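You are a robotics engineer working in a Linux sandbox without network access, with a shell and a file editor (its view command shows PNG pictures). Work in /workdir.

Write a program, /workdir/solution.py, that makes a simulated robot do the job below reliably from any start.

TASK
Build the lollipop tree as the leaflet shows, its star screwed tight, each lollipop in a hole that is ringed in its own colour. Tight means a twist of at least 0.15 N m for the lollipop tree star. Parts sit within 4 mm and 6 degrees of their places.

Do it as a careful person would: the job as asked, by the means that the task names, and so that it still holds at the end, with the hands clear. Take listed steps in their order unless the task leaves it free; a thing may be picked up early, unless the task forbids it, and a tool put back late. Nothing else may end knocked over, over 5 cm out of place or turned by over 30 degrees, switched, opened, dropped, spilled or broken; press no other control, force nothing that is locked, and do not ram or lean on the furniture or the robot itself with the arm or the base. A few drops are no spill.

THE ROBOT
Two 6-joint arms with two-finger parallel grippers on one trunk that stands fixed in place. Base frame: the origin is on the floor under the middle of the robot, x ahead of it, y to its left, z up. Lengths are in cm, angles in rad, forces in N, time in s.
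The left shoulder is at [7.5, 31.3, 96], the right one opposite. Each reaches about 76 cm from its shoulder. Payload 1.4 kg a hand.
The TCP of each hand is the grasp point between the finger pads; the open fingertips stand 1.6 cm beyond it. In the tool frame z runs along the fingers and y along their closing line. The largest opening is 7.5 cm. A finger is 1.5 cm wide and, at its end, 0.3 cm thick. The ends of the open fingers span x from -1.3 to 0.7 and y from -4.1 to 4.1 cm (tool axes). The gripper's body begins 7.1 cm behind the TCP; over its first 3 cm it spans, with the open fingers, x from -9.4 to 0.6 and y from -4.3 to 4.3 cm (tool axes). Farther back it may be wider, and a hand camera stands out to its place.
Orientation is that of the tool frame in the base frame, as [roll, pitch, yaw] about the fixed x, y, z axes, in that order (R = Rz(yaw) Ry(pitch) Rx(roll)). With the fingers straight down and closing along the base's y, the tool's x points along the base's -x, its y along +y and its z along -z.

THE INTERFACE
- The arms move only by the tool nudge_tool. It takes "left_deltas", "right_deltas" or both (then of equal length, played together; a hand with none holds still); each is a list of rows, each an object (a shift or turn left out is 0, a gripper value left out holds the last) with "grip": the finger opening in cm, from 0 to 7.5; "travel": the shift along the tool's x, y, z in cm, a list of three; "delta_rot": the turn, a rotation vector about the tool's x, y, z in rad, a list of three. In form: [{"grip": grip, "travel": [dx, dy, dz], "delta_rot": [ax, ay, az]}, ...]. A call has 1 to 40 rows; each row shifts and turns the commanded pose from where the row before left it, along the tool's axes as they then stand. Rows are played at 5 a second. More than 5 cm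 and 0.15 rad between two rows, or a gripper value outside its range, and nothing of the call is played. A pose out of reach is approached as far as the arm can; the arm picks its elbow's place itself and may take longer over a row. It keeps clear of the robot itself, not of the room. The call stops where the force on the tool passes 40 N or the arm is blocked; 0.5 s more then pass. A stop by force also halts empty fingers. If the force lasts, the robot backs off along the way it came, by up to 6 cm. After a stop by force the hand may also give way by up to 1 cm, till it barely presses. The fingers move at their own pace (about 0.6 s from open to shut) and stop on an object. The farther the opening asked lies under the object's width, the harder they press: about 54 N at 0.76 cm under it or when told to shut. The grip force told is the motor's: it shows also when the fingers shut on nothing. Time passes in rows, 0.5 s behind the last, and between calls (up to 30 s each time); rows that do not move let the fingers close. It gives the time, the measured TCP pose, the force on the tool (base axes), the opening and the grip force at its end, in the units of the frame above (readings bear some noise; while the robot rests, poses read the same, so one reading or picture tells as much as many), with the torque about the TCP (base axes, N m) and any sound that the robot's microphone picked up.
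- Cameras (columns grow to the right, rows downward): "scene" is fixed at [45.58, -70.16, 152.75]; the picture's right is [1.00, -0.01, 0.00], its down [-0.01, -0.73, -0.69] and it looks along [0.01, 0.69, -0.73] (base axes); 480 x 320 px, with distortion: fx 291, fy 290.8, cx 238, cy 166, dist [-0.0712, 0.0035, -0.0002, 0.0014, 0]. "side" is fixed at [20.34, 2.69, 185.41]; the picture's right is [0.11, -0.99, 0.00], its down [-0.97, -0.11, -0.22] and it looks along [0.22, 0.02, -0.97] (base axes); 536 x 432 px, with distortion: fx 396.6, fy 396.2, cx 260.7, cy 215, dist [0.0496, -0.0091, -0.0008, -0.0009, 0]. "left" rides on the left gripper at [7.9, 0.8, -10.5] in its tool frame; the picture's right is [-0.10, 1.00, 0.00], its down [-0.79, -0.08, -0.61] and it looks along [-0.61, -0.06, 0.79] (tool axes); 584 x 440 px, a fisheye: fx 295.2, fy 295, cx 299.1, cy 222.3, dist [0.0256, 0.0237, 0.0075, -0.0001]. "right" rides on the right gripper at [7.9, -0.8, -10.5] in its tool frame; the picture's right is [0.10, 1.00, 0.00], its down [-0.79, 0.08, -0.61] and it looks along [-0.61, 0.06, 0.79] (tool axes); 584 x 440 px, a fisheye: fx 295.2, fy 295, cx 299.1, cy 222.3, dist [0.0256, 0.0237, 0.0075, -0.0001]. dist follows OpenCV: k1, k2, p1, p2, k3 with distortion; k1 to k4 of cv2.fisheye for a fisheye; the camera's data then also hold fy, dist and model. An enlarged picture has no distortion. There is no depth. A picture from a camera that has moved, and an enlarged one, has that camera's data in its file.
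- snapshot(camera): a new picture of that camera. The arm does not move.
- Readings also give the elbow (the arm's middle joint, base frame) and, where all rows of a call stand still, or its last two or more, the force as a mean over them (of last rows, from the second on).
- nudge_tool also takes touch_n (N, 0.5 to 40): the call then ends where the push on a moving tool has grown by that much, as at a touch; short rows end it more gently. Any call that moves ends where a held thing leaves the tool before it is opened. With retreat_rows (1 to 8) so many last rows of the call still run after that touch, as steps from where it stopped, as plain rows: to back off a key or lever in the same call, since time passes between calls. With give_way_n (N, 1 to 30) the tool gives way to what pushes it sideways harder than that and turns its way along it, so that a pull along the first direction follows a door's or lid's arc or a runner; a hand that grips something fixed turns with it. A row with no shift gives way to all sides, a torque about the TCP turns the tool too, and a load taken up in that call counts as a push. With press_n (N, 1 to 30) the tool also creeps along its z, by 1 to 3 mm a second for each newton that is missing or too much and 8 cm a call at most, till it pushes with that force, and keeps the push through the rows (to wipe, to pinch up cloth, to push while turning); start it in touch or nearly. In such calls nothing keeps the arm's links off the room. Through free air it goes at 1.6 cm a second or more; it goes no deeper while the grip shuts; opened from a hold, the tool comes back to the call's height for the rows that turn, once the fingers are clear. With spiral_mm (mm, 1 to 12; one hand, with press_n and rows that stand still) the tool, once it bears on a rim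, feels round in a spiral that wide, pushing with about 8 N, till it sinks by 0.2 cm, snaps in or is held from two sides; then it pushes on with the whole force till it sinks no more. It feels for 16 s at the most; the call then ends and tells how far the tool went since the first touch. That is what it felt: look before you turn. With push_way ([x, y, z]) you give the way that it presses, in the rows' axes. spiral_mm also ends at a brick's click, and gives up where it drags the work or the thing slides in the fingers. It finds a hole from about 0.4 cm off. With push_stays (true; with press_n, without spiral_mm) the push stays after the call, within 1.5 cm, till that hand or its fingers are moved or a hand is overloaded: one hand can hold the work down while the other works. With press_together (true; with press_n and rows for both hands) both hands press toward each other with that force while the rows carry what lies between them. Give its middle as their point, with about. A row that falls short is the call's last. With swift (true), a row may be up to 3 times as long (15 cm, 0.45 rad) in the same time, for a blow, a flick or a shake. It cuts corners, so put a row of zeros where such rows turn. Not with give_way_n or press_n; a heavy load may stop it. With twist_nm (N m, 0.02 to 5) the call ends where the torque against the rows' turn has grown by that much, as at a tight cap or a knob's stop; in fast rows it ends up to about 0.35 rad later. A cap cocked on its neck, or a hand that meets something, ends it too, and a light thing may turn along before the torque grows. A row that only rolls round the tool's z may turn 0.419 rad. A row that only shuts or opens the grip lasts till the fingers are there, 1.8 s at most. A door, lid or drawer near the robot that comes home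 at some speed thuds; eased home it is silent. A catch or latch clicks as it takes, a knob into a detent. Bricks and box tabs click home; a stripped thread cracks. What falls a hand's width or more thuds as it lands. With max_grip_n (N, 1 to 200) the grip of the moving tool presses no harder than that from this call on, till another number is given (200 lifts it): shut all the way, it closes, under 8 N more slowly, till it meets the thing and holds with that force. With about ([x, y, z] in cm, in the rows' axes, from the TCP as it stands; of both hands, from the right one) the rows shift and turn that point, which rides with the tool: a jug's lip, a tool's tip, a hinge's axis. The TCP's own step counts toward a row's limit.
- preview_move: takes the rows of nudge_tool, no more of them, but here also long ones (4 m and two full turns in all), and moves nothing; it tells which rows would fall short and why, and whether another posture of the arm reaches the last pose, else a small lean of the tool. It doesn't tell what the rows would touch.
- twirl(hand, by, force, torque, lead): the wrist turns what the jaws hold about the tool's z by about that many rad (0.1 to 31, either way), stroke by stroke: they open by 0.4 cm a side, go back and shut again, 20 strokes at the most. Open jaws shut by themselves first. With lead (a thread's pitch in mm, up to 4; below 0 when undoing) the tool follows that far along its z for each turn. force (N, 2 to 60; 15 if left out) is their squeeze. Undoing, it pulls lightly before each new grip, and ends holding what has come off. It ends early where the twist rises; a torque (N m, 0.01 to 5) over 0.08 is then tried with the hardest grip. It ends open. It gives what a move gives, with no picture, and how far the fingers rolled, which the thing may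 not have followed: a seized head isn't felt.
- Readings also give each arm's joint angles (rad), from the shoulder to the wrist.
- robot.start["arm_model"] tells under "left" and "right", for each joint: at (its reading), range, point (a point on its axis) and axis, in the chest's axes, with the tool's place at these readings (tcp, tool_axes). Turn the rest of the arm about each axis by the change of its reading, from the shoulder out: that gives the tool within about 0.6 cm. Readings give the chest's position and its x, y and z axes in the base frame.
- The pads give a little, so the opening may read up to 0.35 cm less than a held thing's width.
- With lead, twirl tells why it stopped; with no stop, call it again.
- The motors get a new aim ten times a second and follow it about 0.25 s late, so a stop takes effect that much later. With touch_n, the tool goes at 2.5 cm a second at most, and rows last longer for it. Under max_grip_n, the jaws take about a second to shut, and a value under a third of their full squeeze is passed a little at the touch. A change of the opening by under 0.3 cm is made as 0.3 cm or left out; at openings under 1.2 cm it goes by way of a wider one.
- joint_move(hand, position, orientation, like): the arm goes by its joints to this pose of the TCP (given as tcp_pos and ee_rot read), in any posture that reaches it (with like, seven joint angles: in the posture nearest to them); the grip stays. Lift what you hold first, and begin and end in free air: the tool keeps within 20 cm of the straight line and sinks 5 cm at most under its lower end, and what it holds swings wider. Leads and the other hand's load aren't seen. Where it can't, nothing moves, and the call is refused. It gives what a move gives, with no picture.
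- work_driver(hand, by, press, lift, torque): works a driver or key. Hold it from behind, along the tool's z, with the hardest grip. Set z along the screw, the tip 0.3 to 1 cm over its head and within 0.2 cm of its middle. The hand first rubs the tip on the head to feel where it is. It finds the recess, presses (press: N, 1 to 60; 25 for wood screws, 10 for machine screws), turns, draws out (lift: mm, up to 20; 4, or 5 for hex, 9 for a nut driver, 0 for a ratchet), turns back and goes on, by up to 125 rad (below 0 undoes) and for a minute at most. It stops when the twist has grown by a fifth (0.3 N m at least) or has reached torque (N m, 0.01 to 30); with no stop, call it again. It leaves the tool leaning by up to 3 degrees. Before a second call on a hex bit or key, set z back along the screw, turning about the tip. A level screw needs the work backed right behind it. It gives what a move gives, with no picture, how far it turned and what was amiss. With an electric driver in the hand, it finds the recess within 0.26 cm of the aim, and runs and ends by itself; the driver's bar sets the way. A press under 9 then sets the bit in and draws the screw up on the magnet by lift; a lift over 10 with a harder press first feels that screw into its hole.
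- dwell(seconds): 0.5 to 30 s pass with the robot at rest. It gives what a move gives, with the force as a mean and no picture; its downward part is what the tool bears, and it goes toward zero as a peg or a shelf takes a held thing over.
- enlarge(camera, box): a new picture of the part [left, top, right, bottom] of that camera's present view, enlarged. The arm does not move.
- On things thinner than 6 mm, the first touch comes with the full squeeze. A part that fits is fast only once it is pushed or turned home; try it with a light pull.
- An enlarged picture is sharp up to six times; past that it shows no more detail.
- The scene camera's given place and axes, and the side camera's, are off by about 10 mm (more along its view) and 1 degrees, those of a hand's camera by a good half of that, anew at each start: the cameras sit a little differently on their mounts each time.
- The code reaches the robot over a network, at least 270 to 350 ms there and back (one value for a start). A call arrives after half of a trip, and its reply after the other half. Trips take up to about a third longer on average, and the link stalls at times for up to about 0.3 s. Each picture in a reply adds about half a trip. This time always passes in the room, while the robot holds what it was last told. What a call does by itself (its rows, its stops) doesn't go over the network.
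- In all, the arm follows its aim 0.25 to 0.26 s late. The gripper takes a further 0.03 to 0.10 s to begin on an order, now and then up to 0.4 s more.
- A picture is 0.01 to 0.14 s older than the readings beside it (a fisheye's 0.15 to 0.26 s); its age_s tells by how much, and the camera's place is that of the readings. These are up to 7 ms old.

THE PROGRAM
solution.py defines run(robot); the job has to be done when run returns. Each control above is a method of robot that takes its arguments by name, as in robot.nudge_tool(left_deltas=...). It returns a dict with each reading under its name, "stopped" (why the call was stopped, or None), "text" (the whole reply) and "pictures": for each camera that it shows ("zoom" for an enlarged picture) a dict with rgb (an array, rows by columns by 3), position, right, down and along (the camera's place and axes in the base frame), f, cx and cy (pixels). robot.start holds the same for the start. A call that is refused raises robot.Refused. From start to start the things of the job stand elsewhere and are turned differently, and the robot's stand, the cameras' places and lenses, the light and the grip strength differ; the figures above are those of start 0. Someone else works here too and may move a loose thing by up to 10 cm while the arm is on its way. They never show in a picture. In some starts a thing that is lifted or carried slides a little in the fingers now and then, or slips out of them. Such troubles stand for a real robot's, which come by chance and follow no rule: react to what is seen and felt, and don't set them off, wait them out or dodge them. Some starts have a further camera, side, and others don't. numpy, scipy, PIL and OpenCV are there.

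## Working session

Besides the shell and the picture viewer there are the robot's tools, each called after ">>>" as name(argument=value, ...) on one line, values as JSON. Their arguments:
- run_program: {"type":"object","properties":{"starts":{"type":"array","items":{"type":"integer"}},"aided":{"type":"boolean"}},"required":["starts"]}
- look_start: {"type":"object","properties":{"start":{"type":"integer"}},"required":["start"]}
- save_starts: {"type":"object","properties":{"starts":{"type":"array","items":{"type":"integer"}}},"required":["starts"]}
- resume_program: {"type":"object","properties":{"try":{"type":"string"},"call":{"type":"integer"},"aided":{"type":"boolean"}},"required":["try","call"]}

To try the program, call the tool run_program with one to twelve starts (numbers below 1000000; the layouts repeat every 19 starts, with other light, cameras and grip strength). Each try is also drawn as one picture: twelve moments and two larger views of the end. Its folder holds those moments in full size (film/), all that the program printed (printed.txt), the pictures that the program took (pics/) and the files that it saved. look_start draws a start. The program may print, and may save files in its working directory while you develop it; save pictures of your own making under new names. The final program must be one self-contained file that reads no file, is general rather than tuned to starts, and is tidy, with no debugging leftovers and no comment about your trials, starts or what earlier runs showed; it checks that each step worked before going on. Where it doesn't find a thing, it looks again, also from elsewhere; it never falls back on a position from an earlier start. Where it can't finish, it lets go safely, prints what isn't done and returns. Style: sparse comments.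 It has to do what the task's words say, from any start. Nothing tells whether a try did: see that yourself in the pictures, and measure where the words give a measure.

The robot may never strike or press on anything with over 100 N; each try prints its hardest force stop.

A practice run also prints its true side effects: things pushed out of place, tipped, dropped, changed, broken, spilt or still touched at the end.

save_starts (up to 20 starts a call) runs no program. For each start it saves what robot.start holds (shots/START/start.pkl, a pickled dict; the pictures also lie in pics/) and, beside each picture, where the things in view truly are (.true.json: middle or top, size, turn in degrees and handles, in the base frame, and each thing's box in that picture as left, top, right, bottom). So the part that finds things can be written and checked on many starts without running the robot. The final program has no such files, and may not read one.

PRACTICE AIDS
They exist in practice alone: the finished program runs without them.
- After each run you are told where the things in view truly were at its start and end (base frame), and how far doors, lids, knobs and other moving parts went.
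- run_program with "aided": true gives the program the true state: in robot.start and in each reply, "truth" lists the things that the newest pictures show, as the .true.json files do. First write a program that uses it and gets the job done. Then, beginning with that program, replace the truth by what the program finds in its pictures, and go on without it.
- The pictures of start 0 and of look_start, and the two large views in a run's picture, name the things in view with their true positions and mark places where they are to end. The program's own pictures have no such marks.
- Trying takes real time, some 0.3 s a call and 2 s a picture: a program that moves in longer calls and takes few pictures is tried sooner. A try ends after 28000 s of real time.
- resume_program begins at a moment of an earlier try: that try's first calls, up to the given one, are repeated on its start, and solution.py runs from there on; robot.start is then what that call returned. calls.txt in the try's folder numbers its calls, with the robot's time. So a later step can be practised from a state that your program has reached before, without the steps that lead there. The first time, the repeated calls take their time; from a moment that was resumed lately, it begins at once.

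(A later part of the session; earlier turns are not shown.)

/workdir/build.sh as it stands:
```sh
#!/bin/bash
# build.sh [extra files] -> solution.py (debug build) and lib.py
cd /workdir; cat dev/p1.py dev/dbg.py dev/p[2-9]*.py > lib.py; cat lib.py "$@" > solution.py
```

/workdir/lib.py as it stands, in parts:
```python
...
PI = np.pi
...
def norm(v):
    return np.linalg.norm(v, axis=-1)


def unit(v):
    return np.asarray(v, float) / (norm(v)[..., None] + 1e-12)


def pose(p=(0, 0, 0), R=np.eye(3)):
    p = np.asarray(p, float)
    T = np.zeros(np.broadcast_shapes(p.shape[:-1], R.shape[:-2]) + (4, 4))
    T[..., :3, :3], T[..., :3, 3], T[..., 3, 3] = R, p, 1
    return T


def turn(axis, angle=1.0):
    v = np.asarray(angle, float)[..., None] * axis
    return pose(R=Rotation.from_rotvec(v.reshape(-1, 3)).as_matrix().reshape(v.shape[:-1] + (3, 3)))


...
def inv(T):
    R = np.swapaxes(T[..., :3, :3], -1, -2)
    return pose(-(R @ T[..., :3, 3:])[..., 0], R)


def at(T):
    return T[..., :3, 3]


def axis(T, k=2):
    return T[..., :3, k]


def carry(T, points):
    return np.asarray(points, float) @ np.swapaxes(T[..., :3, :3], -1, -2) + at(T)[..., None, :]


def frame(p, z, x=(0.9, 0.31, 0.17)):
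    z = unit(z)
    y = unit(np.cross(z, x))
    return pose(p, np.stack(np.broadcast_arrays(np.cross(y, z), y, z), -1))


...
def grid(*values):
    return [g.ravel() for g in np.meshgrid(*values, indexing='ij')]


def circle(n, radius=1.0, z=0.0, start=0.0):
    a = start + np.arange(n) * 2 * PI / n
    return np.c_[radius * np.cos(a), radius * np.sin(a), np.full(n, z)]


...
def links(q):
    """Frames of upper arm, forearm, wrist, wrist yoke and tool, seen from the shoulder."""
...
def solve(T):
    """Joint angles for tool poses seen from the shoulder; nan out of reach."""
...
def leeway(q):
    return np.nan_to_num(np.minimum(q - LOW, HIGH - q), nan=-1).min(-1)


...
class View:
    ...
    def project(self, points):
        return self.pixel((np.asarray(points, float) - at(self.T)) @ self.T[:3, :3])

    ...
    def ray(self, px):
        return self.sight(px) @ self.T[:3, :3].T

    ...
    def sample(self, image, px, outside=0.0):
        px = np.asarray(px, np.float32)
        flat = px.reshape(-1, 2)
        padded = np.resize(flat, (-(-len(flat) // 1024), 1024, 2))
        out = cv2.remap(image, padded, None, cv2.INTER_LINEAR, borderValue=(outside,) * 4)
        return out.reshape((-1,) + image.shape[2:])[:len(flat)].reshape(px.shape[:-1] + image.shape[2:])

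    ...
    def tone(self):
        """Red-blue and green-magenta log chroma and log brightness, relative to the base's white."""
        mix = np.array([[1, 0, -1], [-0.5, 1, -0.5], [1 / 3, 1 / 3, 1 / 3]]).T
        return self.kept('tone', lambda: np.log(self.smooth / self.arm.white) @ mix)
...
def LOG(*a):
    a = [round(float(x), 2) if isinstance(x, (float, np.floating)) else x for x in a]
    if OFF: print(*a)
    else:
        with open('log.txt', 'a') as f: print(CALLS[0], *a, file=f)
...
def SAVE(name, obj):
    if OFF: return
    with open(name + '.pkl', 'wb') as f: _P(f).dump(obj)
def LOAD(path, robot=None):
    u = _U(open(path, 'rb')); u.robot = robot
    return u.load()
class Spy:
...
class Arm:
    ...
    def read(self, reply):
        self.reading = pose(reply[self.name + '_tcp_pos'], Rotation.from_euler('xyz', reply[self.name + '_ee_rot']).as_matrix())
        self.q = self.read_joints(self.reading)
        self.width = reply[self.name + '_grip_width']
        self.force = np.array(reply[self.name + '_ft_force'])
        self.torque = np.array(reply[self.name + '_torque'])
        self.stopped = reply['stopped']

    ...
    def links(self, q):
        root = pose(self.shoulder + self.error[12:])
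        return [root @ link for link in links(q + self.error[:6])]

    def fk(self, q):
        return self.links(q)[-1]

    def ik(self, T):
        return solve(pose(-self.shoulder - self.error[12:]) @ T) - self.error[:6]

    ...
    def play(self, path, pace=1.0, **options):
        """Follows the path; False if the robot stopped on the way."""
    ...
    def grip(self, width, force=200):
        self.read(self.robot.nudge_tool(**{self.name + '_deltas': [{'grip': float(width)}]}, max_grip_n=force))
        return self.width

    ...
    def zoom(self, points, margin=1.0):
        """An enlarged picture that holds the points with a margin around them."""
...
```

View /workdir/a.png

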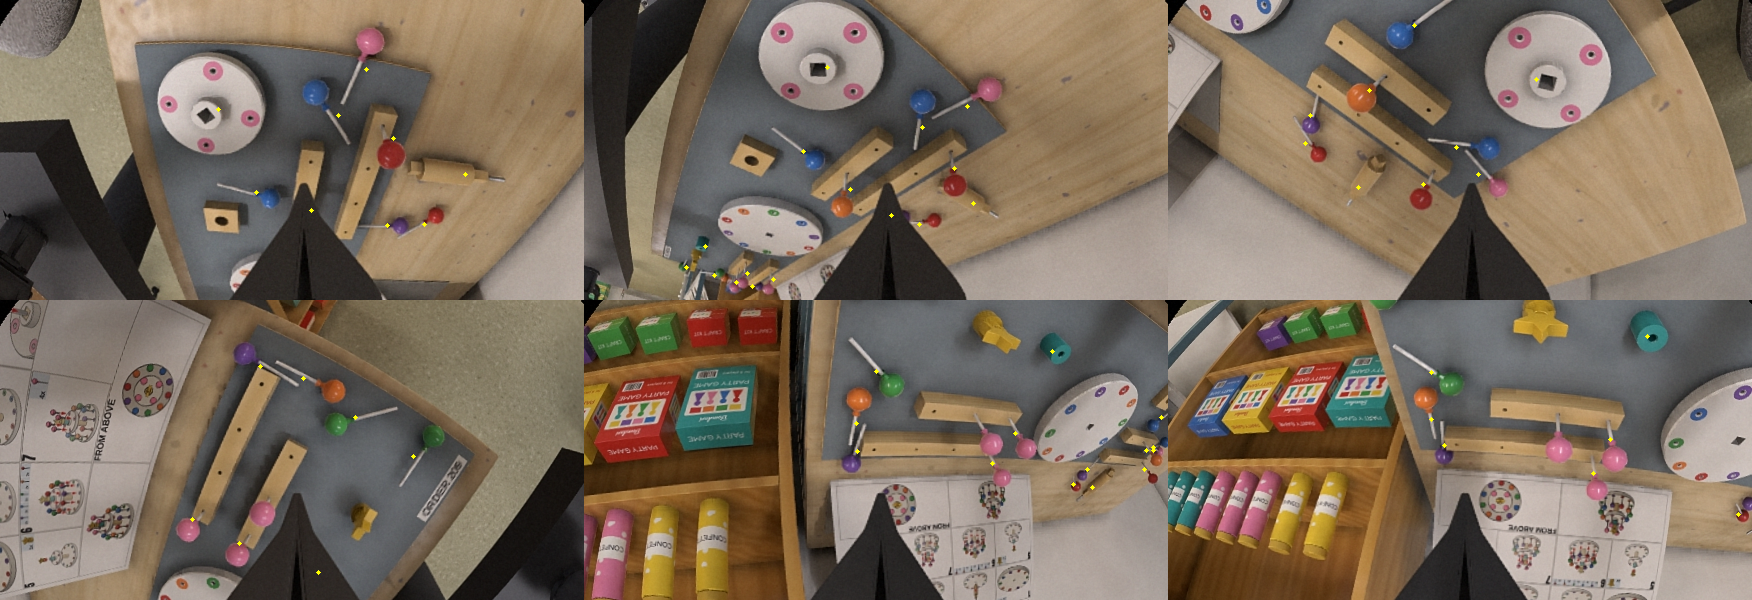

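```bash
cd /workdir; cat > tl.py <<'E'
import os,glob,sys;os.environ['OFF']='1';exec(open('lib.py').read())
from PIL import Image
BX={0:48,1:43,2:53,3:48,4:48,5:43,6:38,7:48,8:38,9:43,10:38,11:43,13:48,14:48,15:48,16:43,17:43,18:43}
def nominal(s): s%=19;return np.array([BX[s],{2:-3}.get(s,7 if s in(1,3,5,6,7,14,17,18) else 2),77.2])
def tdir(x):
    t,y=np.radians([x['tilt'],x['yaw']]);return np.array([np.sin(t)*np.cos(y),np.sin(t)*np.sin(y),np.cos(t)])
SETS=[0,1,2,5,9,10,11,14,17]
E
cat > t.py <<'E'
exec(open('tl.py').read())
S={}
for s in SETS:
    A,V,tr,T=LOAD(f'cal/cal{s}.pkl');W=T@pose(-nominal(s))
    pts=[(x['name'].split()[0],np.array(x['centre'])+3.1*tdir(x)) for x in tr if 'ball' in x['name']]
    pts+=[(x['name'].split()[-1],np.array(x['centre'])+[.6,0,0]*(x['name'][-1]=='d')*np.ones(3)) for x in tr if x['name'][-4:] in('bead','runk')]
    pts+=[('mat',nominal(s)+[-14,0,-2.3]),('table',nominal(s)+[22,25,-3.2]),('rack',nominal(s)+[8.5,27,0]),('rack',nominal(s)+[1.5,-27,0])]
    for t,v in V:
        if t=='tips':continue
        for n,p in pts:
            p=carry(W,[p])[0];px=v.project(p)
            if norm(p-at(v.T))<36 and 10<px[0]<570 and 10<px[1]<185:
                S.setdefault(n,[]).append(np.median(v.sample(v.tone,px+circle(8,2.)[:,:2]),0))
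    
for n,t in S.items():
    t=np.array(t);m=np.median(t,0);k=norm((t-m)[:,:2])<.35
    print(n,len(t),k.sum(),m,'hue',np.percentile(np.degrees(np.arctan2(t[k,1],t[k,0])),[3,50,97]),'sat',np.percentile(norm(t[k,:2]),[3,50,97]),'val',np.percentile(t[k,2],[3,50,97]))
E
python t.py
```

```text
Traceback (most recent call last):
  File "/workdir/t.py", line 6, in <module>
    pts+=[(x['name'].split()[-1],np.array(x['centre'])+[.6,0,0]*(x['name'][-1]=='d')*np.ones(3)) for x in tr if x['name'][-4:] in('bead','runk')]
                                                       ~~~~~~~~~~~~~~~~~~~~~~~~~~~~~^~~~~~~~~~~
ValueError: operands could not be broadcast together with shapes (0,) (3,) 
```

```bash
cd /workdir; sed -i "s/+\[.6,0,0\]\*(x\['name'\]\[-1\]=='d')\*np.ones(3))/+[.6*(x['name'][-1]=='d'),0,0])/" t.py; python t.py
```

```text
blue 51 30 [-0.14  0.03 -0.68] hue [112.27 172.95 178.62] sat [0.09 0.15 0.2 ] val [-1.16 -0.75 -0.5 ]
mat 62 62 [-0.16  0.02 -0.59] hue [168.63 172.14 177.77] sat [0.13 0.17 0.21] val [-0.85 -0.59 -0.45]
rack 43 42 [ 0.48  0.1  -0.32] hue [10.78 12.54 14.14] sat [0.27 0.49 0.56] val [-0.64 -0.31 -0.18]
trunk 28 28 [ 0.59  0.12 -0.59] hue [ 9.06 11.13 13.25] sat [0.53 0.59 0.71] val [-0.9  -0.59 -0.29]
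orange 49 13 [ 0.45  0.04 -0.62] hue [ 8.   12.78 21.92] sat [0.2  0.42 0.5 ] val [-1.43 -0.47 -0.25]
red 24 14 [ 0.34  0.05 -0.64] hue [ 5.81 11.8  15.7 ] sat [0.21 0.36 0.46] val [-0.9  -0.42 -0.18]
purple 52 30 [-0.16  0.01 -0.64] hue [-177.27  175.    176.93] sat [0.11 0.16 0.19] val [-1.1  -0.69 -0.5 ]
pink 78 64 [ 0.27 -0.39 -0.29] hue [-59.25 -54.92 -48.04] sat [0.43 0.48 0.53] val [-0.44 -0.28 -0.07]
bead 40 40 [-0.84  0.41 -0.68] hue [152.16 154.2  155.26] sat [0.82 0.94 0.99] val [-1.41 -0.68 -0.54]
green 60 38 [-0.05  0.59 -0.73] hue [ 83.47  93.19 101.19] sat [0.54 0.63 0.68] val [-1.09 -0.87 -0.61]
```

```bash
cd /workdir; cat > t.py <<'E'
exec(open('tl.py').read())
S={}
for s in SETS:
    A,V,tr,T=LOAD(f'cal/cal{s}.pkl');W=T@pose(-nominal(s))
    pts=[(x['name'].split()[0],np.array(x['centre'])+3.1*g*tdir(x),g) for x in tr if 'ball' in x['name'] for g in(1,-1)]
    for t,v in V:
        if t=='tips':continue
        for n,p,g in pts:
            p=carry(W,[p])[0];px=v.project(p)
            if norm(p-at(v.T))<36 and 10<px[0]<570 and 10<px[1]<185:
                t=np.median(v.sample(v.tone,px+circle(8,2.)[:,:2]),0)
                if norm(t[:2]-[-.16,.02])>.25 and norm(t[:2]-[.42,.09])>.28 and t[2]>-1.6: S.setdefault(n,[]).append([*t,g])
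for n,t in S.items():
    t=np.array(t);m=np.median(t,0);k=norm((t-m)[:,:2])<.5
    print(n,len(t),k.sum(),m,t[k,3].mean(),'hue',np.percentile(np.degrees(np.arctan2(t[k,1],t[k,0]))%360,[3,50,97]),'sat',np.percentile(norm(t[k,:2]),[3,50,97]),'val',np.percentile(t[k,2],[3,50,97]))
A,V,tr,T=LOAD('cal/cal5.pkl');v=[v for t,v in V if t=='far'][6]
for n,p in dict(star=(410,35),shelf=(190,130),shelf2=(120,165),shelf3=(20,130),finger=(300,250),stick=(287,58)).items(): print(n,v.tone[p[1],p[0]])
E
python t.py
```

```text
pink 67 67 [ 0.27 -0.39 -0.28  1.  ] 0.9104477611940298 hue [300.1  304.98 312.05] sat [0.43 0.48 0.53] val [-0.46 -0.28 -0.07]
green 44 43 [-0.03  0.63 -0.86  1.  ] 0.7674418604651163 hue [ 77.22  92.49 101.08] sat [0.52 0.63 0.68] val [-1.09 -0.86 -0.61]
orange 23 22 [ 1.2   0.04 -0.6   1.  ] 0.9090909090909091 hue [  0.33   2.39 359.11] sat [0.81 1.2  1.3 ] val [-0.86 -0.6  -0.41]
blue 11 8 [-1.06  0.03 -0.62  1.  ] 1.0 hue [177.51 178.22 178.6 ] sat [1.01 1.08 1.17] val [-0.7  -0.61 -0.42]
purple 19 15 [-0.3  -0.46 -0.68  1.  ] 0.7333333333333333 hue [231.93 236.6  240.44] sat [0.49 0.57 0.6 ] val [-0.83 -0.68 -0.5 ]
red 4 4 [ 1.05 -0.4  -1.1   1.  ] 0.5 hue [337.25 339.05 344.78] sat [0.81 1.12 1.26] val [-1.13 -1.1  -0.82]
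star [ 1.27  0.48 -0.49]
shelf [ 1.77  0.43 -2.01]
shelf2 [ 1.31  0.27 -1.38]
shelf3 [ 0.93 -0.32 -0.72]
finger [-0.04  0.05 -1.59]
stick [-0.11  0.01 -0.36]
```

```bash
cd /workdir; cat > t.py <<'E'
exec(open('tl.py').read())
for z in(76.5,82.5,88,93):
    print('z',z,end=': ')
    for r in range(16,78,4):
        t=np.radians(np.arange(-40,100,1.))
        T=pose([r,0,z-96])@turn(Y,-t)@turn(Y,PI)
        ok=leeway(solve(T))>.02
        print(f'{r}:',(f'{np.degrees(t[ok].min()):.0f}..{np.degrees(t[ok].max()):.0f}' if ok.any() else '-'),end=' ')
    print()
# minimal tilt with any azimuth/roll
rng=np.random.default_rng(0)
for z in(76.5,):
  for r in range(16,78,4):
    t,az,ro=grid(np.radians(np.arange(0,70,2.)),np.radians(np.arange(-180,180,15.)),np.radians(np.arange(-180,180,15.)))
    T=pose([r,0,z-96])@turn(Z,az)@turn(Y,PI-t)@turn(Z,ro)
    ok=leeway(solve(T))>.02
    ok2=ok&(np.abs(T[:,2,1])<.2)
    f=lambda o:(np.degrees([t[o].min(),az[o][t[o].argmin()],ro[o][t[o].argmin()]]) if o.any() else None)
    print(r,f(ok),f(ok2),'closing azimuths',sorted(set((np.round(np.degrees(np.arctan2(T[:,1,1],T[:,0,1]))[ok2&(t<.62)]/15).astype(int)*15%180).tolist())))
E
python t.py
```

```text
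z 76.5: 16: -40..24 20: -40..33 24: -40..42 28: -40..54 32: -36..60 36: -28..64 40: -20..68 44: -12..73 48: -2..77 52: 8..81 56: 17..86 60: 26..92 64: 36..99 68: 47..99 72: 60..99 76: - 
z 82.5: 16: -40..36 20: -40..41 24: -40..48 28: -38..56 32: -31..69 36: -23..72 40: -16..75 44: -8..78 48: 0..82 52: 10..86 56: 19..91 60: 28..96 64: 38..99 68: 48..99 72: 60..99 76: 78..99 
z 88: 16: -40..53 20: -40..55 24: -37..58 28: -30..63 32: -24..72 36: -17..80 40: -11..82 44: -4..85 48: 4..88 52: 13..91 56: 22..95 60: 31..99 64: 41..99 68: 50..99 72: 62..99 76: 77..99 
z 93: 16: -36..58 20: -31..67 24: -26..70 28: -21..73 32: -15..79 36: -10..88 40: -4..89 44: 2..91 48: 9..94 52: 18..97 56: 27..99 60: 35..99 64: 44..99 68: 54..99 72: 65..99 76: 79..99 
16 [   0. -180. -180.] [   0. -180. -180.] closing azimuths [0, 15, 30, 45, 60, 75, 90, 105, 120, 135, 150, 165]
20 [   0. -180. -180.] [   0. -180. -180.] closing azimuths [0, 15, 30, 45, 60, 75, 90, 105, 120, 135, 150, 165]
24 [   0. -180. -180.] [   0. -180. -180.] closing azimuths [0, 15, 30, 45, 60, 75, 90, 105, 120, 135, 150, 165]
28 [   0. -180. -180.] [   0. -180. -180.] closing azimuths [0, 15, 30, 45, 60, 75, 90, 105, 120, 135, 150, 165]
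32 [   0. -180. -180.] [   0. -180. -180.] closing azimuths [0, 15, 30, 45, 60, 75, 90, 105, 120, 135, 150, 165]
36 [   0. -180. -180.] [   0. -180. -180.] closing azimuths [0, 15, 30, 45, 60, 75, 90, 105, 120, 135, 150, 165]
40 [   0. -180. -180.] [   0. -180. -180.] closing azimuths [0, 15, 30, 45, 60, 75, 90, 105, 120, 135, 150, 165]
44 [   0. -180. -180.] [   0. -180. -180.] closing azimuths [0, 15, 30, 45, 60, 75, 90, 105, 120, 135, 150, 165]
48 [   0. -180. -180.] [   0. -180. -180.] closing azimuths [0, 15, 30, 45, 60, 75, 90, 105, 120, 135, 150, 165]
52 [   0. -180. -105.] [   0. -180. -105.] closing azimuths [0, 15, 30, 45, 60, 75, 90, 105, 120, 135, 150, 165]
56 [   2.  -45. -165.] [   2.  -45. -165.] closing azimuths [0, 15, 30, 45, 60, 75, 90, 105, 120, 135, 150, 165]
60 [  12.  -15. -135.] [  12.  -15. -135.] closing azimuths [15, 30, 45, 60, 75, 90, 105, 120, 135, 150, 165]
64 [ 22. -15. 105.] [  36.  -45. -165.] closing azimuths []
68 [  32.    0. -120.] [ 48. -15.   0.] closing azimuths []
72 [ 46. -15. 105.] [60.  0.  0.] closing azimuths []
76 None None closing azimuths []
```

```bash
cd /workdir; cat >> tl.py <<'E'
def ortho(vs,z,xs,ys,img=lambda v:v.smooth):
    P=np.stack([*np.meshgrid(xs,ys,indexing='ij'),np.full((len(xs),len(ys)),z)],-1)
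    L=[]
    for a in {v.arm for v in vs}:
        own=[v for v in vs if v.arm is a]
        free=ndimage.binary_erosion(np.max([v.rgb.mean(-1) for v in own],0)>.5*a.white.mean(),iterations=3).astype(np.float32)
        for v in own:
            px=v.project(P);o=v.sample(img(v),px);o[(v.sample(free,px)<.99)|(v.ray(px)[...,2]>-.5)]=np.nan;L.append(o)
    return np.array(L)
E
cat > t.py <<'E'
exec(open('tl.py').read())
import warnings;warnings.simplefilter('ignore')
ims=[]
for s in (2,5,9,11,14,17):
    A,V,tr,T=LOAD(f'cal/cal{s}.pkl');vs=[v for t,v in V if t!='tips']
    L=ortho(vs,T[2,3],np.arange(84,14,-.2),np.arange(70,-60,-.2),lambda v:v.smooth/v.arm.white*220)
    ims.append(np.nan_to_num(np.nanmedian(L,0)).clip(0,255).astype(np.uint8))
Image.fromarray(np.vstack([np.hstack(ims[k:k+2]) for k in(0,2,4)])).save('a.png')
E
python t.py
```

```text
(no output)
```

View /workdir/a.png

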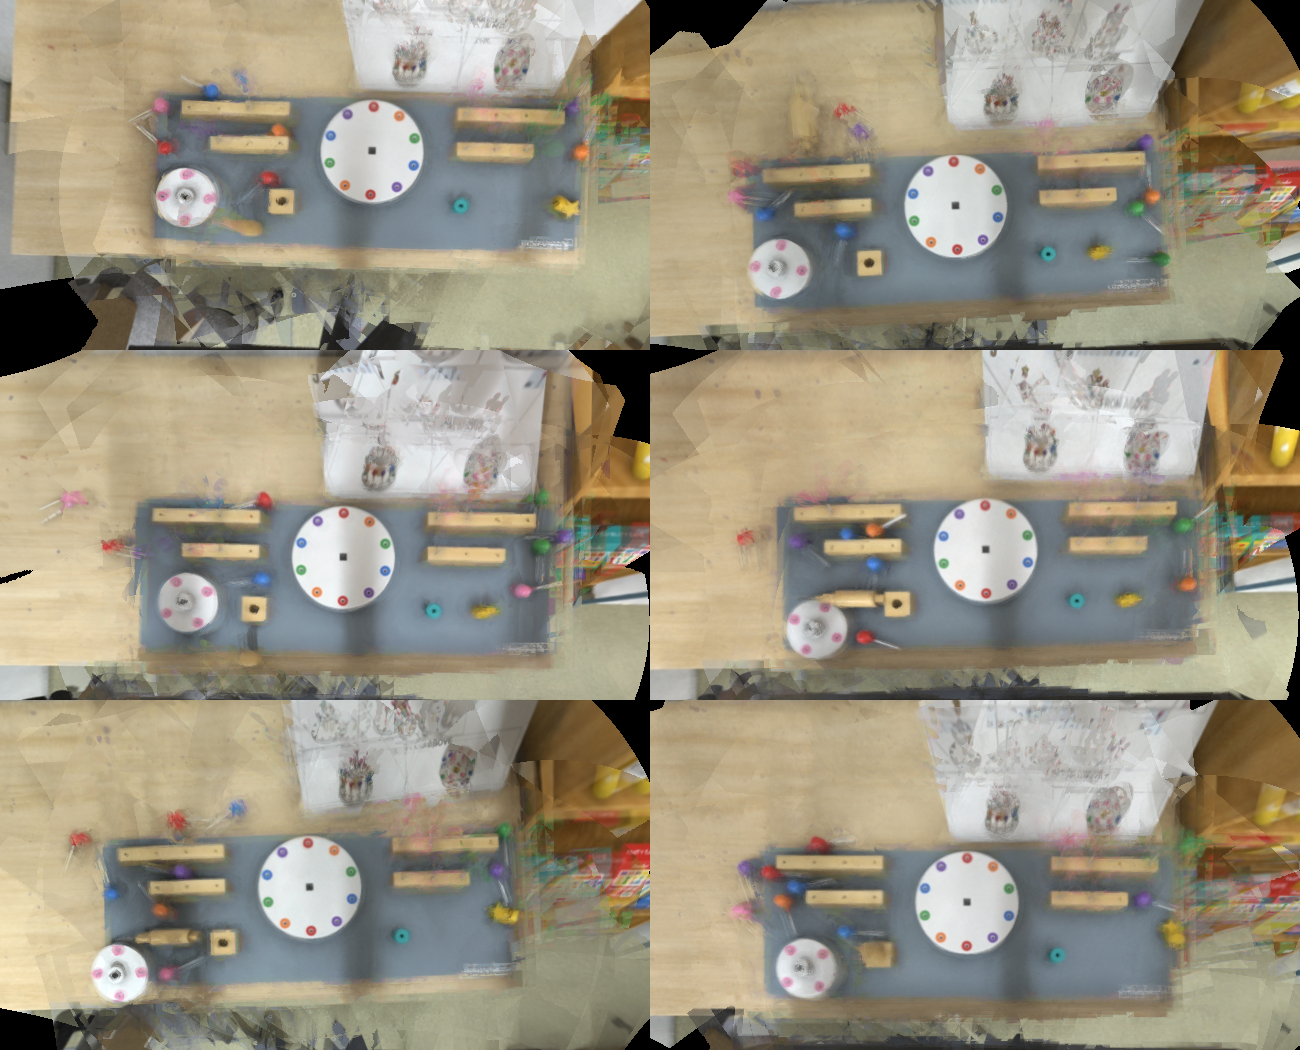

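```bash
cd /workdir
cat > dev/e2.py <<'E'
def run(robot):
    robot=Spy(robot);rng=np.random.default_rng(1)
    A,V,tr,B=LOAD('/workdir/cal/cal14.pkl',robot);L,R=A
    for a in A:a.read(robot.start)
    W=B@pose([-48,-7,-77.2]);out=[]
    home=lambda a:np.array([a.side*.3,-.3,2.1,1.2,0,0])
    def look(a,P,n,dist,tag,m,zmin=87.):
        N=8000
        d=unit(np.c_[rng.uniform(-1.6,1,N),rng.uniform(-1.6,1.6,N),np.ones(N)]);c=P+d*dist
        T=frame(c,-d)@turn(Z,rng.uniform(-PI,PI,N))@turn(X,-.3)@inv(a.eye)
        q=a.ik(T);H=carry(T,[[0,4,1.6],[0,-4,1.6],[-9.4,6,-7],[-9.4,-6,-7],[9,0,-9]])
        good=(leeway(q)>.05)&(H[...,2].min(1)>zmin)&(H[...,0].max(1)<B[0,3]+9)&(at(T)[:,0]>20)&(at(T)[:,1]*a.side>-8)
        q=q[good];d=d[good];pick=[np.argmax(d[:,2])]
        while len(pick)<n: pick.append(np.argmax(norm(d[:,None]-d[pick]).min(1)))
        for g in q[pick]:
            path=np.linspace(a.q,g,8)[1:]
            for k in range(6):
                while carry(a.fk(path[k]),[[0,4,1.6],[0,-4,1.6],[-9.4,6,-7],[-9.4,-6,-7],[9,0,-9]])[:,2].min()<zmin: path[k,1:3]-=.02
            a.play(path);out.append((tag,a.zoom(P,m)))
    P=lambda p:carry(W,[p])[0]
    look(L,P([39.4,37.8,76.4]),4,24,'trunk',9);look(L,P([32.4,46.1,76.4]),3,24,'tier',7);look(L,P([47.6,39,76.2]),3,24,'lolly',5.5)
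    look(L,P([39.2,7,77.2]),2,24,'ring',2.5);look(L,P([48,7,77.2]),2,24,'square',2.5);L.play([home(L)])
    look(R,P([38,-11,76.2]),3,24,'bead',3);look(R,np.array([42.,-31.5,77]),4,24,'star',5);look(R,P([49.6,-11.5,79.3]),2,26,'rack',6,88);R.play([home(R)])
    # the left hand seen by the right camera
    for k,roll in enumerate((0,1.5,-1.5)):
        T=frame([36,8,98],[.55,-.35,-.75],[-.6,.3,-.6])@turn(Z,roll);q=L.ik(T);LOG(q)
        L.play([q]);L.grip(3)
        if k==0:
            N=8000;Pc=carry(L.T,[[-3,0,-6]])[0]
            d=unit(np.c_[rng.uniform(-.8,.4,N),-np.ones(N),rng.uniform(-.3,.6,N)]);T=frame(Pc+d*33,-d)@turn(Z,rng.uniform(-PI,PI,N))@turn(X,-.3)@inv(R.eye)
            q=R.ik(T);s=np.abs(d@axis(L.T,1))*(leeway(q)>.05)*(at(T)[:,2]>92);R.play([q[np.argmax(s)]])
        out.append(('hand',R.zoom(carry(L.T,[[-3,0,-8]]),15),L.T,L.links(L.q)));out.append(('tip',R.zoom(carry(L.T,[[-1,0,-1]]),4),L.T))
    SAVE('G',(A,out))
E
./build.sh dev/e2.py
```

```text
(no output)
```

>>> resume_program(try="010_start14", call=66)

```text
start 14: the program crashed; ended at 103 s after 0 calls; force stops 0; side effects: none; picture: runs/011_start14/film.png
truly, at the start (base frame, cm): lollipop tree trunk middle [39.4, 37.8, 76.4], turned -180.0 degrees; lollipop tree upper tier middle [32.4, 46.1, 76.4], turned 135.0 degrees; lollipop tree bead middle [38.0, -11.0, 76.2], turned -90.0 degrees; red ball lollipop middle [58.1, 55.1, 75.3], turned -111.0 degrees; orange ball lollipop middle [56.6, -17.4, 79.3], turned -90.0 degrees; green ball lollipop middle [49.4, -23.6, 79.3], turned -90.0 degrees; blue ball lollipop middle [64.7, 24.2, 75.3], turned 38.0 degrees; purple ball lollipop middle [48.3, -31.8, 76.2], turned 107.0 degrees; red ball lollipop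 middle [64.4, 31.0, 75.3], turned -7.0 degrees; orange ball lollipop middle [47.6, 39.0, 76.2], turned -55.0 degrees; green ball lollipop middle [56.4, -33.0, 76.2], turned 94.0 degrees; blue ball lollipop middle [51.7, 48.0, 76.2], turned -74.0 degrees; purple ball lollipop middle [53.6, 35.9, 76.2], turned -14.0 degrees; pink ball lollipop middle [49.6, -11.5, 79.3], turned -90.0 degrees; pink ball lollipop middle [33.2, 33.6, 76.2], turned -157.0 degrees; pink ball lollipop middle [56.4, -11.4, 79.3], turned -90.0 degrees
truly, at the end (base frame, cm): lollipop tree trunk middle [39.4, 37.8, 76.4], turned -180.0 degrees; lollipop tree upper tier middle [32.4, 46.1, 76.4], turned 135.0 degrees; lollipop tree bead middle [38.0, -11.0, 76.2], turned -90.0 degrees; red ball lollipop middle [58.1, 55.1, 75.3], turned -111.0 degrees; orange ball lollipop middle [56.6, -17.4, 79.3], turned -90.0 degrees; green ball lollipop middle [49.4, -23.6, 79.3], turned -90.0 degrees; blue ball lollipop middle [64.7, 24.2, 75.3], turned 38.0 degrees; purple ball lollipop middle [48.3, -31.8, 76.2], turned 107.0 degrees; red ball lollipop middle [64.4, 31.0, 75.3], turned -7.0 degrees; orange ball lollipop middle [47.6, 39.0, 76.2], turned -55.0 degrees; green ball lollipop middle [56.4, -33.0, 76.2], turned 94.0 degrees; blue ball lollipop middle [51.7, 48.0, 76.2], turned -74.0 degrees; purple ball lollipop middle [53.6, 35.9, 76.2], turned -14.0 degrees; pink ball lollipop middle [49.6, -11.5, 79.3], turned -90.0 degrees; pink ball lollipop middle [33.2, 33.6, 76.2], turned -157.0 degrees; pink ball lollipop middle [56.4, -11.4, 79.3], turned -90.0 degrees
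Traceback (most recent call last):
  File "solution.py", line 450, in run
    look(L,P([39.4,37.8,76.4]),4,24,'trunk',9);look(L,P([32.4,46.1,76.4]),3,24,'tier',7);look(L,P([47.6,39,76.2]),3,24,'lolly',5.5)
    ~~~~^^^^^^^^^^^^^^^^^^^^^^^^^^^^^^^^^^^^^^
  File "solution.py", line 448, in look
    a.play(path);out.append((tag,a.zoom(P,m)))
    ~~~~~~^^^^^^
  File "solution.py", line 407, in play
    self.read(self.robot.nudge_tool(**{self.name + '_deltas': rows[k:k + 40]}, **options))
              ^^^^^^^^^^^^^^^^^^^^^
AttributeError: 'NoneType' object has no attribute 'nudge_tool'
```

```bash
cd /workdir; sed -i 's/for a in A:a.read(robot.start)/for a in A:a.read(robot.start);a.robot=robot/' dev/e2.py; ./build.sh dev/e2.py
```

```text
(no output)
```

>>> resume_program(try="010_start14", call=66)

```text
start 14: the program crashed; ended at 169 s after 29 calls; force stops 0; side effects: none; picture: runs/012_start14/film.png
truly, at the start (base frame, cm): lollipop tree trunk middle [39.4, 37.8, 76.4], turned -180.0 degrees; lollipop tree upper tier middle [32.4, 46.1, 76.4], turned 135.0 degrees; lollipop tree bead middle [38.0, -11.0, 76.2], turned -90.0 degrees; red ball lollipop middle [58.1, 55.1, 75.3], turned -111.0 degrees; orange ball lollipop middle [56.6, -17.4, 79.3], turned -90.0 degrees; green ball lollipop middle [49.4, -23.6, 79.3], turned -90.0 degrees; blue ball lollipop middle [64.7, 24.2, 75.3], turned 38.0 degrees; purple ball lollipop middle [48.3, -31.8, 76.2], turned 107.0 degrees; red ball lollipop middle [64.4, 31.0, 75.3], turned -7.0 degrees; orange ball lollipop middle [47.6, 39.0, 76.2], turned -55.0 degrees; green ball lollipop middle [56.4, -33.0, 76.2], turned 94.0 degrees; blue ball lollipop middle [51.7, 48.0, 76.2],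 turned -74.0 degrees; purple ball lollipop middle [53.6, 35.9, 76.2], turned -14.0 degrees; pink ball lollipop middle [49.6, -11.5, 79.3], turned -90.0 degrees; pink ball lollipop middle [33.2, 33.6, 76.2], turned -157.0 degrees; pink ball lollipop middle [56.4, -11.4, 79.3], turned -90.0 degrees
truly, at the end (base frame, cm): lollipop tree trunk middle [39.4, 37.8, 76.4], turned -180.0 degrees; lollipop tree upper tier middle [32.4, 46.1, 76.4], turned 135.0 degrees; lollipop tree bead middle [38.0, -11.0, 76.2], turned -90.0 degrees; red ball lollipop middle [58.1, 55.1, 75.3], turned -111.0 degrees; orange ball lollipop middle [56.6, -17.4, 79.3], turned -90.0 degrees; green ball lollipop middle [49.4, -23.6, 79.3], turned -90.0 degrees; blue ball lollipop middle [64.7, 24.2, 75.3], turned 38.0 degrees; purple ball lollipop middle [48.3, -31.8, 76.2], turned 107.0 degrees; red ball lollipop middle [64.4, 31.0, 75.3], turned -7.0 degrees; orange ball lollipop middle [47.6, 39.0, 76.2], turned -55.0 degrees; green ball lollipop middle [56.4, -33.0, 76.2], turned 94.0 degrees; blue ball lollipop middle [51.7, 48.0, 76.2], turned -74.0 degrees; purple ball lollipop middle [53.6, 35.9, 76.2], turned -14.0 degrees; pink ball lollipop middle [49.6, -11.5, 79.3], turned -90.0 degrees; pink ball lollipop middle [33.2, 33.6, 76.2], turned -157.0 degrees; pink ball lollipop middle [56.4, -11.4, 79.3], turned -90.0 degrees
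Traceback (most recent call last):
  File "solution.py", line 452, in run
    look(R,P([38,-11,76.2]),3,24,'bead',3);look(R,np.array([42.,-31.5,77]),4,24,'star',5);look(R,P([49.6,-11.5,79.3]),2,26,'rack',6,88);R.play([home(R)])
    ~~~~^^^^^^^^^^^^^^^^^^^^^^^^^^^^^^^^^^
  File "solution.py", line 442, in look
    q=q[good];d=d[good];pick=[np.argmax(d[:,2])]
                              ~~~~~~~~~^^^^^^^^
ValueError: attempt to get argmax of an empty sequence
```

```bash
cd /workdir; python - <<'E'
s=open('dev/e2.py').read()
s=s.replace("        q=q[good];d=d[good];","        if not good.any(): return look(a,P,n,dist+2,tag,m,zmin)\n        q=q[good];d=d[good];")
s=s.replace("a.play(path);out.append((tag,a.zoom(P,m)))","a.play(path);out.append((tag,a.zoom(P,m)));SAVE('G',(A,out))")
open('dev/e2.py','w').write(s)
E
./build.sh dev/e2.py
```

```text
(no output)
```

>>> resume_program(try="010_start14", call=66)

```text
start 14: the program ran to its end; ended at 235 s after 61 calls; force stops 0; side effects: none; picture: runs/013_start14/film.png
truly, at the start (base frame, cm): lollipop tree trunk middle [39.4, 37.8, 76.4], turned -180.0 degrees; lollipop tree upper tier middle [32.4, 46.1, 76.4], turned 135.0 degrees; lollipop tree bead middle [38.0, -11.0, 76.2], turned -90.0 degrees; red ball lollipop middle [58.1, 55.1, 75.3], turned -111.0 degrees; orange ball lollipop middle [56.6, -17.4, 79.3], turned -90.0 degrees; green ball lollipop middle [49.4, -23.6, 79.3], turned -90.0 degrees; blue ball lollipop middle [64.7, 24.2, 75.3], turned 38.0 degrees; purple ball lollipop middle [48.3, -31.8, 76.2], turned 107.0 degrees; red ball lollipop middle [64.4, 31.0, 75.3], turned -7.0 degrees; orange ball lollipop middle [47.6, 39.0, 76.2], turned -55.0 degrees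; green ball lollipop middle [56.4, -33.0, 76.2], turned 94.0 degrees; blue ball lollipop middle [51.7, 48.0, 76.2], turned -74.0 degrees; purple ball lollipop middle [53.6, 35.9, 76.2], turned -14.0 degrees; pink ball lollipop middle [49.6, -11.5, 79.3], turned -90.0 degrees; pink ball lollipop middle [33.2, 33.6, 76.2], turned -157.0 degrees; pink ball lollipop middle [56.4, -11.4, 79.3], turned -90.0 degrees
truly, at the end (base frame, cm): lollipop tree trunk middle [39.4, 37.8, 76.4], turned -180.0 degrees; lollipop tree upper tier middle [32.4, 46.1, 76.4], turned 135.0 degrees; lollipop tree bead middle [38.0, -11.0, 76.2], turned -90.0 degrees; red ball lollipop middle [58.1, 55.1, 75.3], turned -111.0 degrees; orange ball lollipop middle [56.6, -17.4, 79.3], turned -90.0 degrees; green ball lollipop middle [49.4, -23.6, 79.3], turned -90.0 degrees; blue ball lollipop middle [64.7, 24.2, 75.3], turned 38.0 degrees; purple ball lollipop middle [48.3, -31.8, 76.2], turned 107.0 degrees; red ball lollipop middle [64.4, 31.0, 75.3], turned -7.0 degrees; orange ball lollipop middle [47.6, 39.0, 76.2], turned -55.0 degrees; green ball lollipop middle [56.4, -33.0, 76.2], turned 94.0 degrees; blue ball lollipop middle [51.7, 48.0, 76.2], turned -74.0 degrees; purple ball lollipop middle [53.6, 35.9, 76.2], turned -14.0 degrees; pink ball lollipop middle [49.6, -11.5, 79.3], turned -90.0 degrees; pink ball lollipop middle [33.2, 33.6, 76.2], turned -157.0 degrees; pink ball lollipop middle [56.4, -11.4, 79.3], turned -90.0 degrees
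```

```bash
cd /workdir; cat > t.py <<'E'
exec(open('tl.py').read())
A,G=LOAD('runs/013_start14/G.pkl');print([(k,g[0]) for k,g in enumerate(G)])
ims=[cv2.resize(G[k][1].rgb,(440,440),interpolation=cv2.INTER_AREA) for k in(1,2,5,6,8,11,12,13,15,16,17,18,19,20,21,22)]
Image.fromarray(np.vstack([np.hstack(ims[k:k+4]) for k in(0,4,8,12)])).save('a.png')
E
python t.py
```

```text
[(0, 'trunk'), (1, 'trunk'), (2, 'trunk'), (3, 'trunk'), (4, 'tier'), (5, 'tier'), (6, 'tier'), (7, 'lolly'), (8, 'lolly'), (9, 'lolly'), (10, 'ring'), (11, 'ring'), (12, 'square'), (13, 'square'), (14, 'bead'), (15, 'bead'), (16, 'bead'), (17, 'star'), (18, 'star'), (19, 'star'), (20, 'star'), (21, 'rack'), (22, 'rack'), (23, 'hand'), (24, 'tip'), (25, 'hand'), (26, 'tip'), (27, 'hand'), (28, 'tip')]
```

View /workdir/a.png

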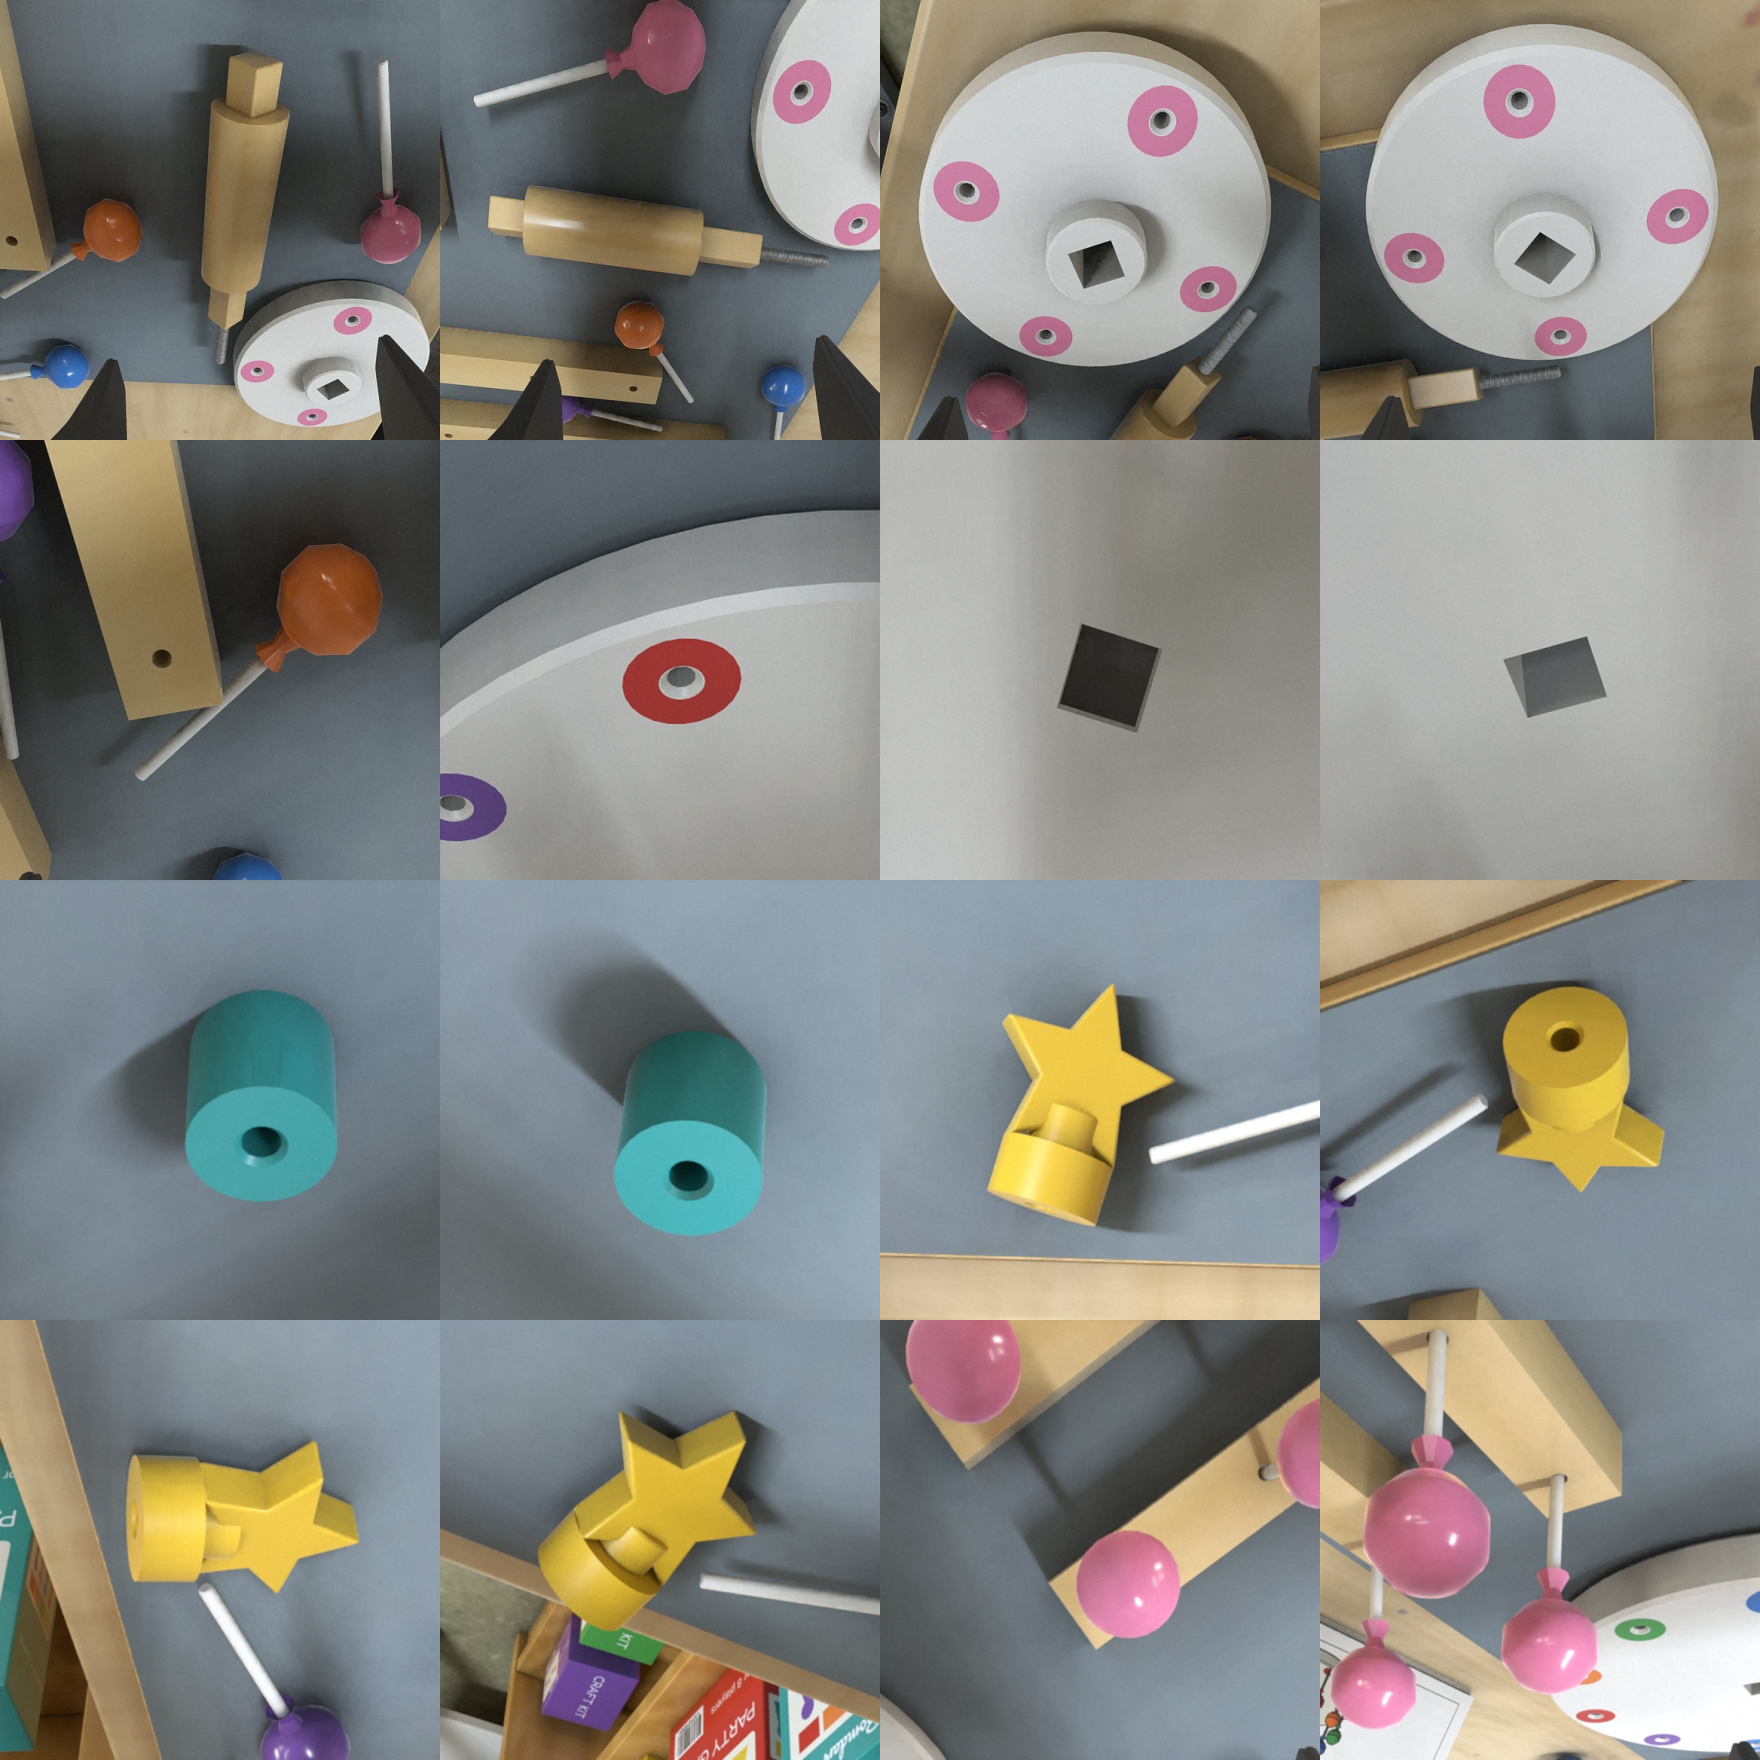

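```bash
cd /workdir; cat > t.py <<'E'
exec(open('tl.py').read())
A,G=LOAD('runs/013_start14/G.pkl')
ims=[]
for k in(23,25,27,24,26,28):
    v,T=G[k][1:3];im=v.rgb.copy();im=(255*(im/255.)**.6).astype(np.uint8)
    st=4 if k%2 else 1
    y=np.sign(carry(inv(T),[at(v.T)])[0,1])*1.5
    for x in np.arange(-12,13,st):
        for z in np.arange(-24,3,st):
            p=v.project(carry(T,[[x,y,z]]))[0];cv2.circle(im,tuple(int(round(c)) for c in p),3 if x==z==0 else 1,(255,0,0) if x==0 or z==0 else (0,255,255),-1)
    print(k,carry(inv(T),[at(v.T)])[0])
    ims.append(im)
Image.fromarray(np.vstack([np.hstack(ims[k:k+3]) for k in(0,3)])).save('a.png')
E
python t.py
```

```text
23 [ -3.32 -32.84  -6.11]
25 [-33.07   0.73  -6.16]
27 [32.42 -5.68 -6.04]
24 [ -3.32 -32.84  -6.11]
26 [-33.07   0.73  -6.16]
28 [32.42 -5.68 -6.04]
```

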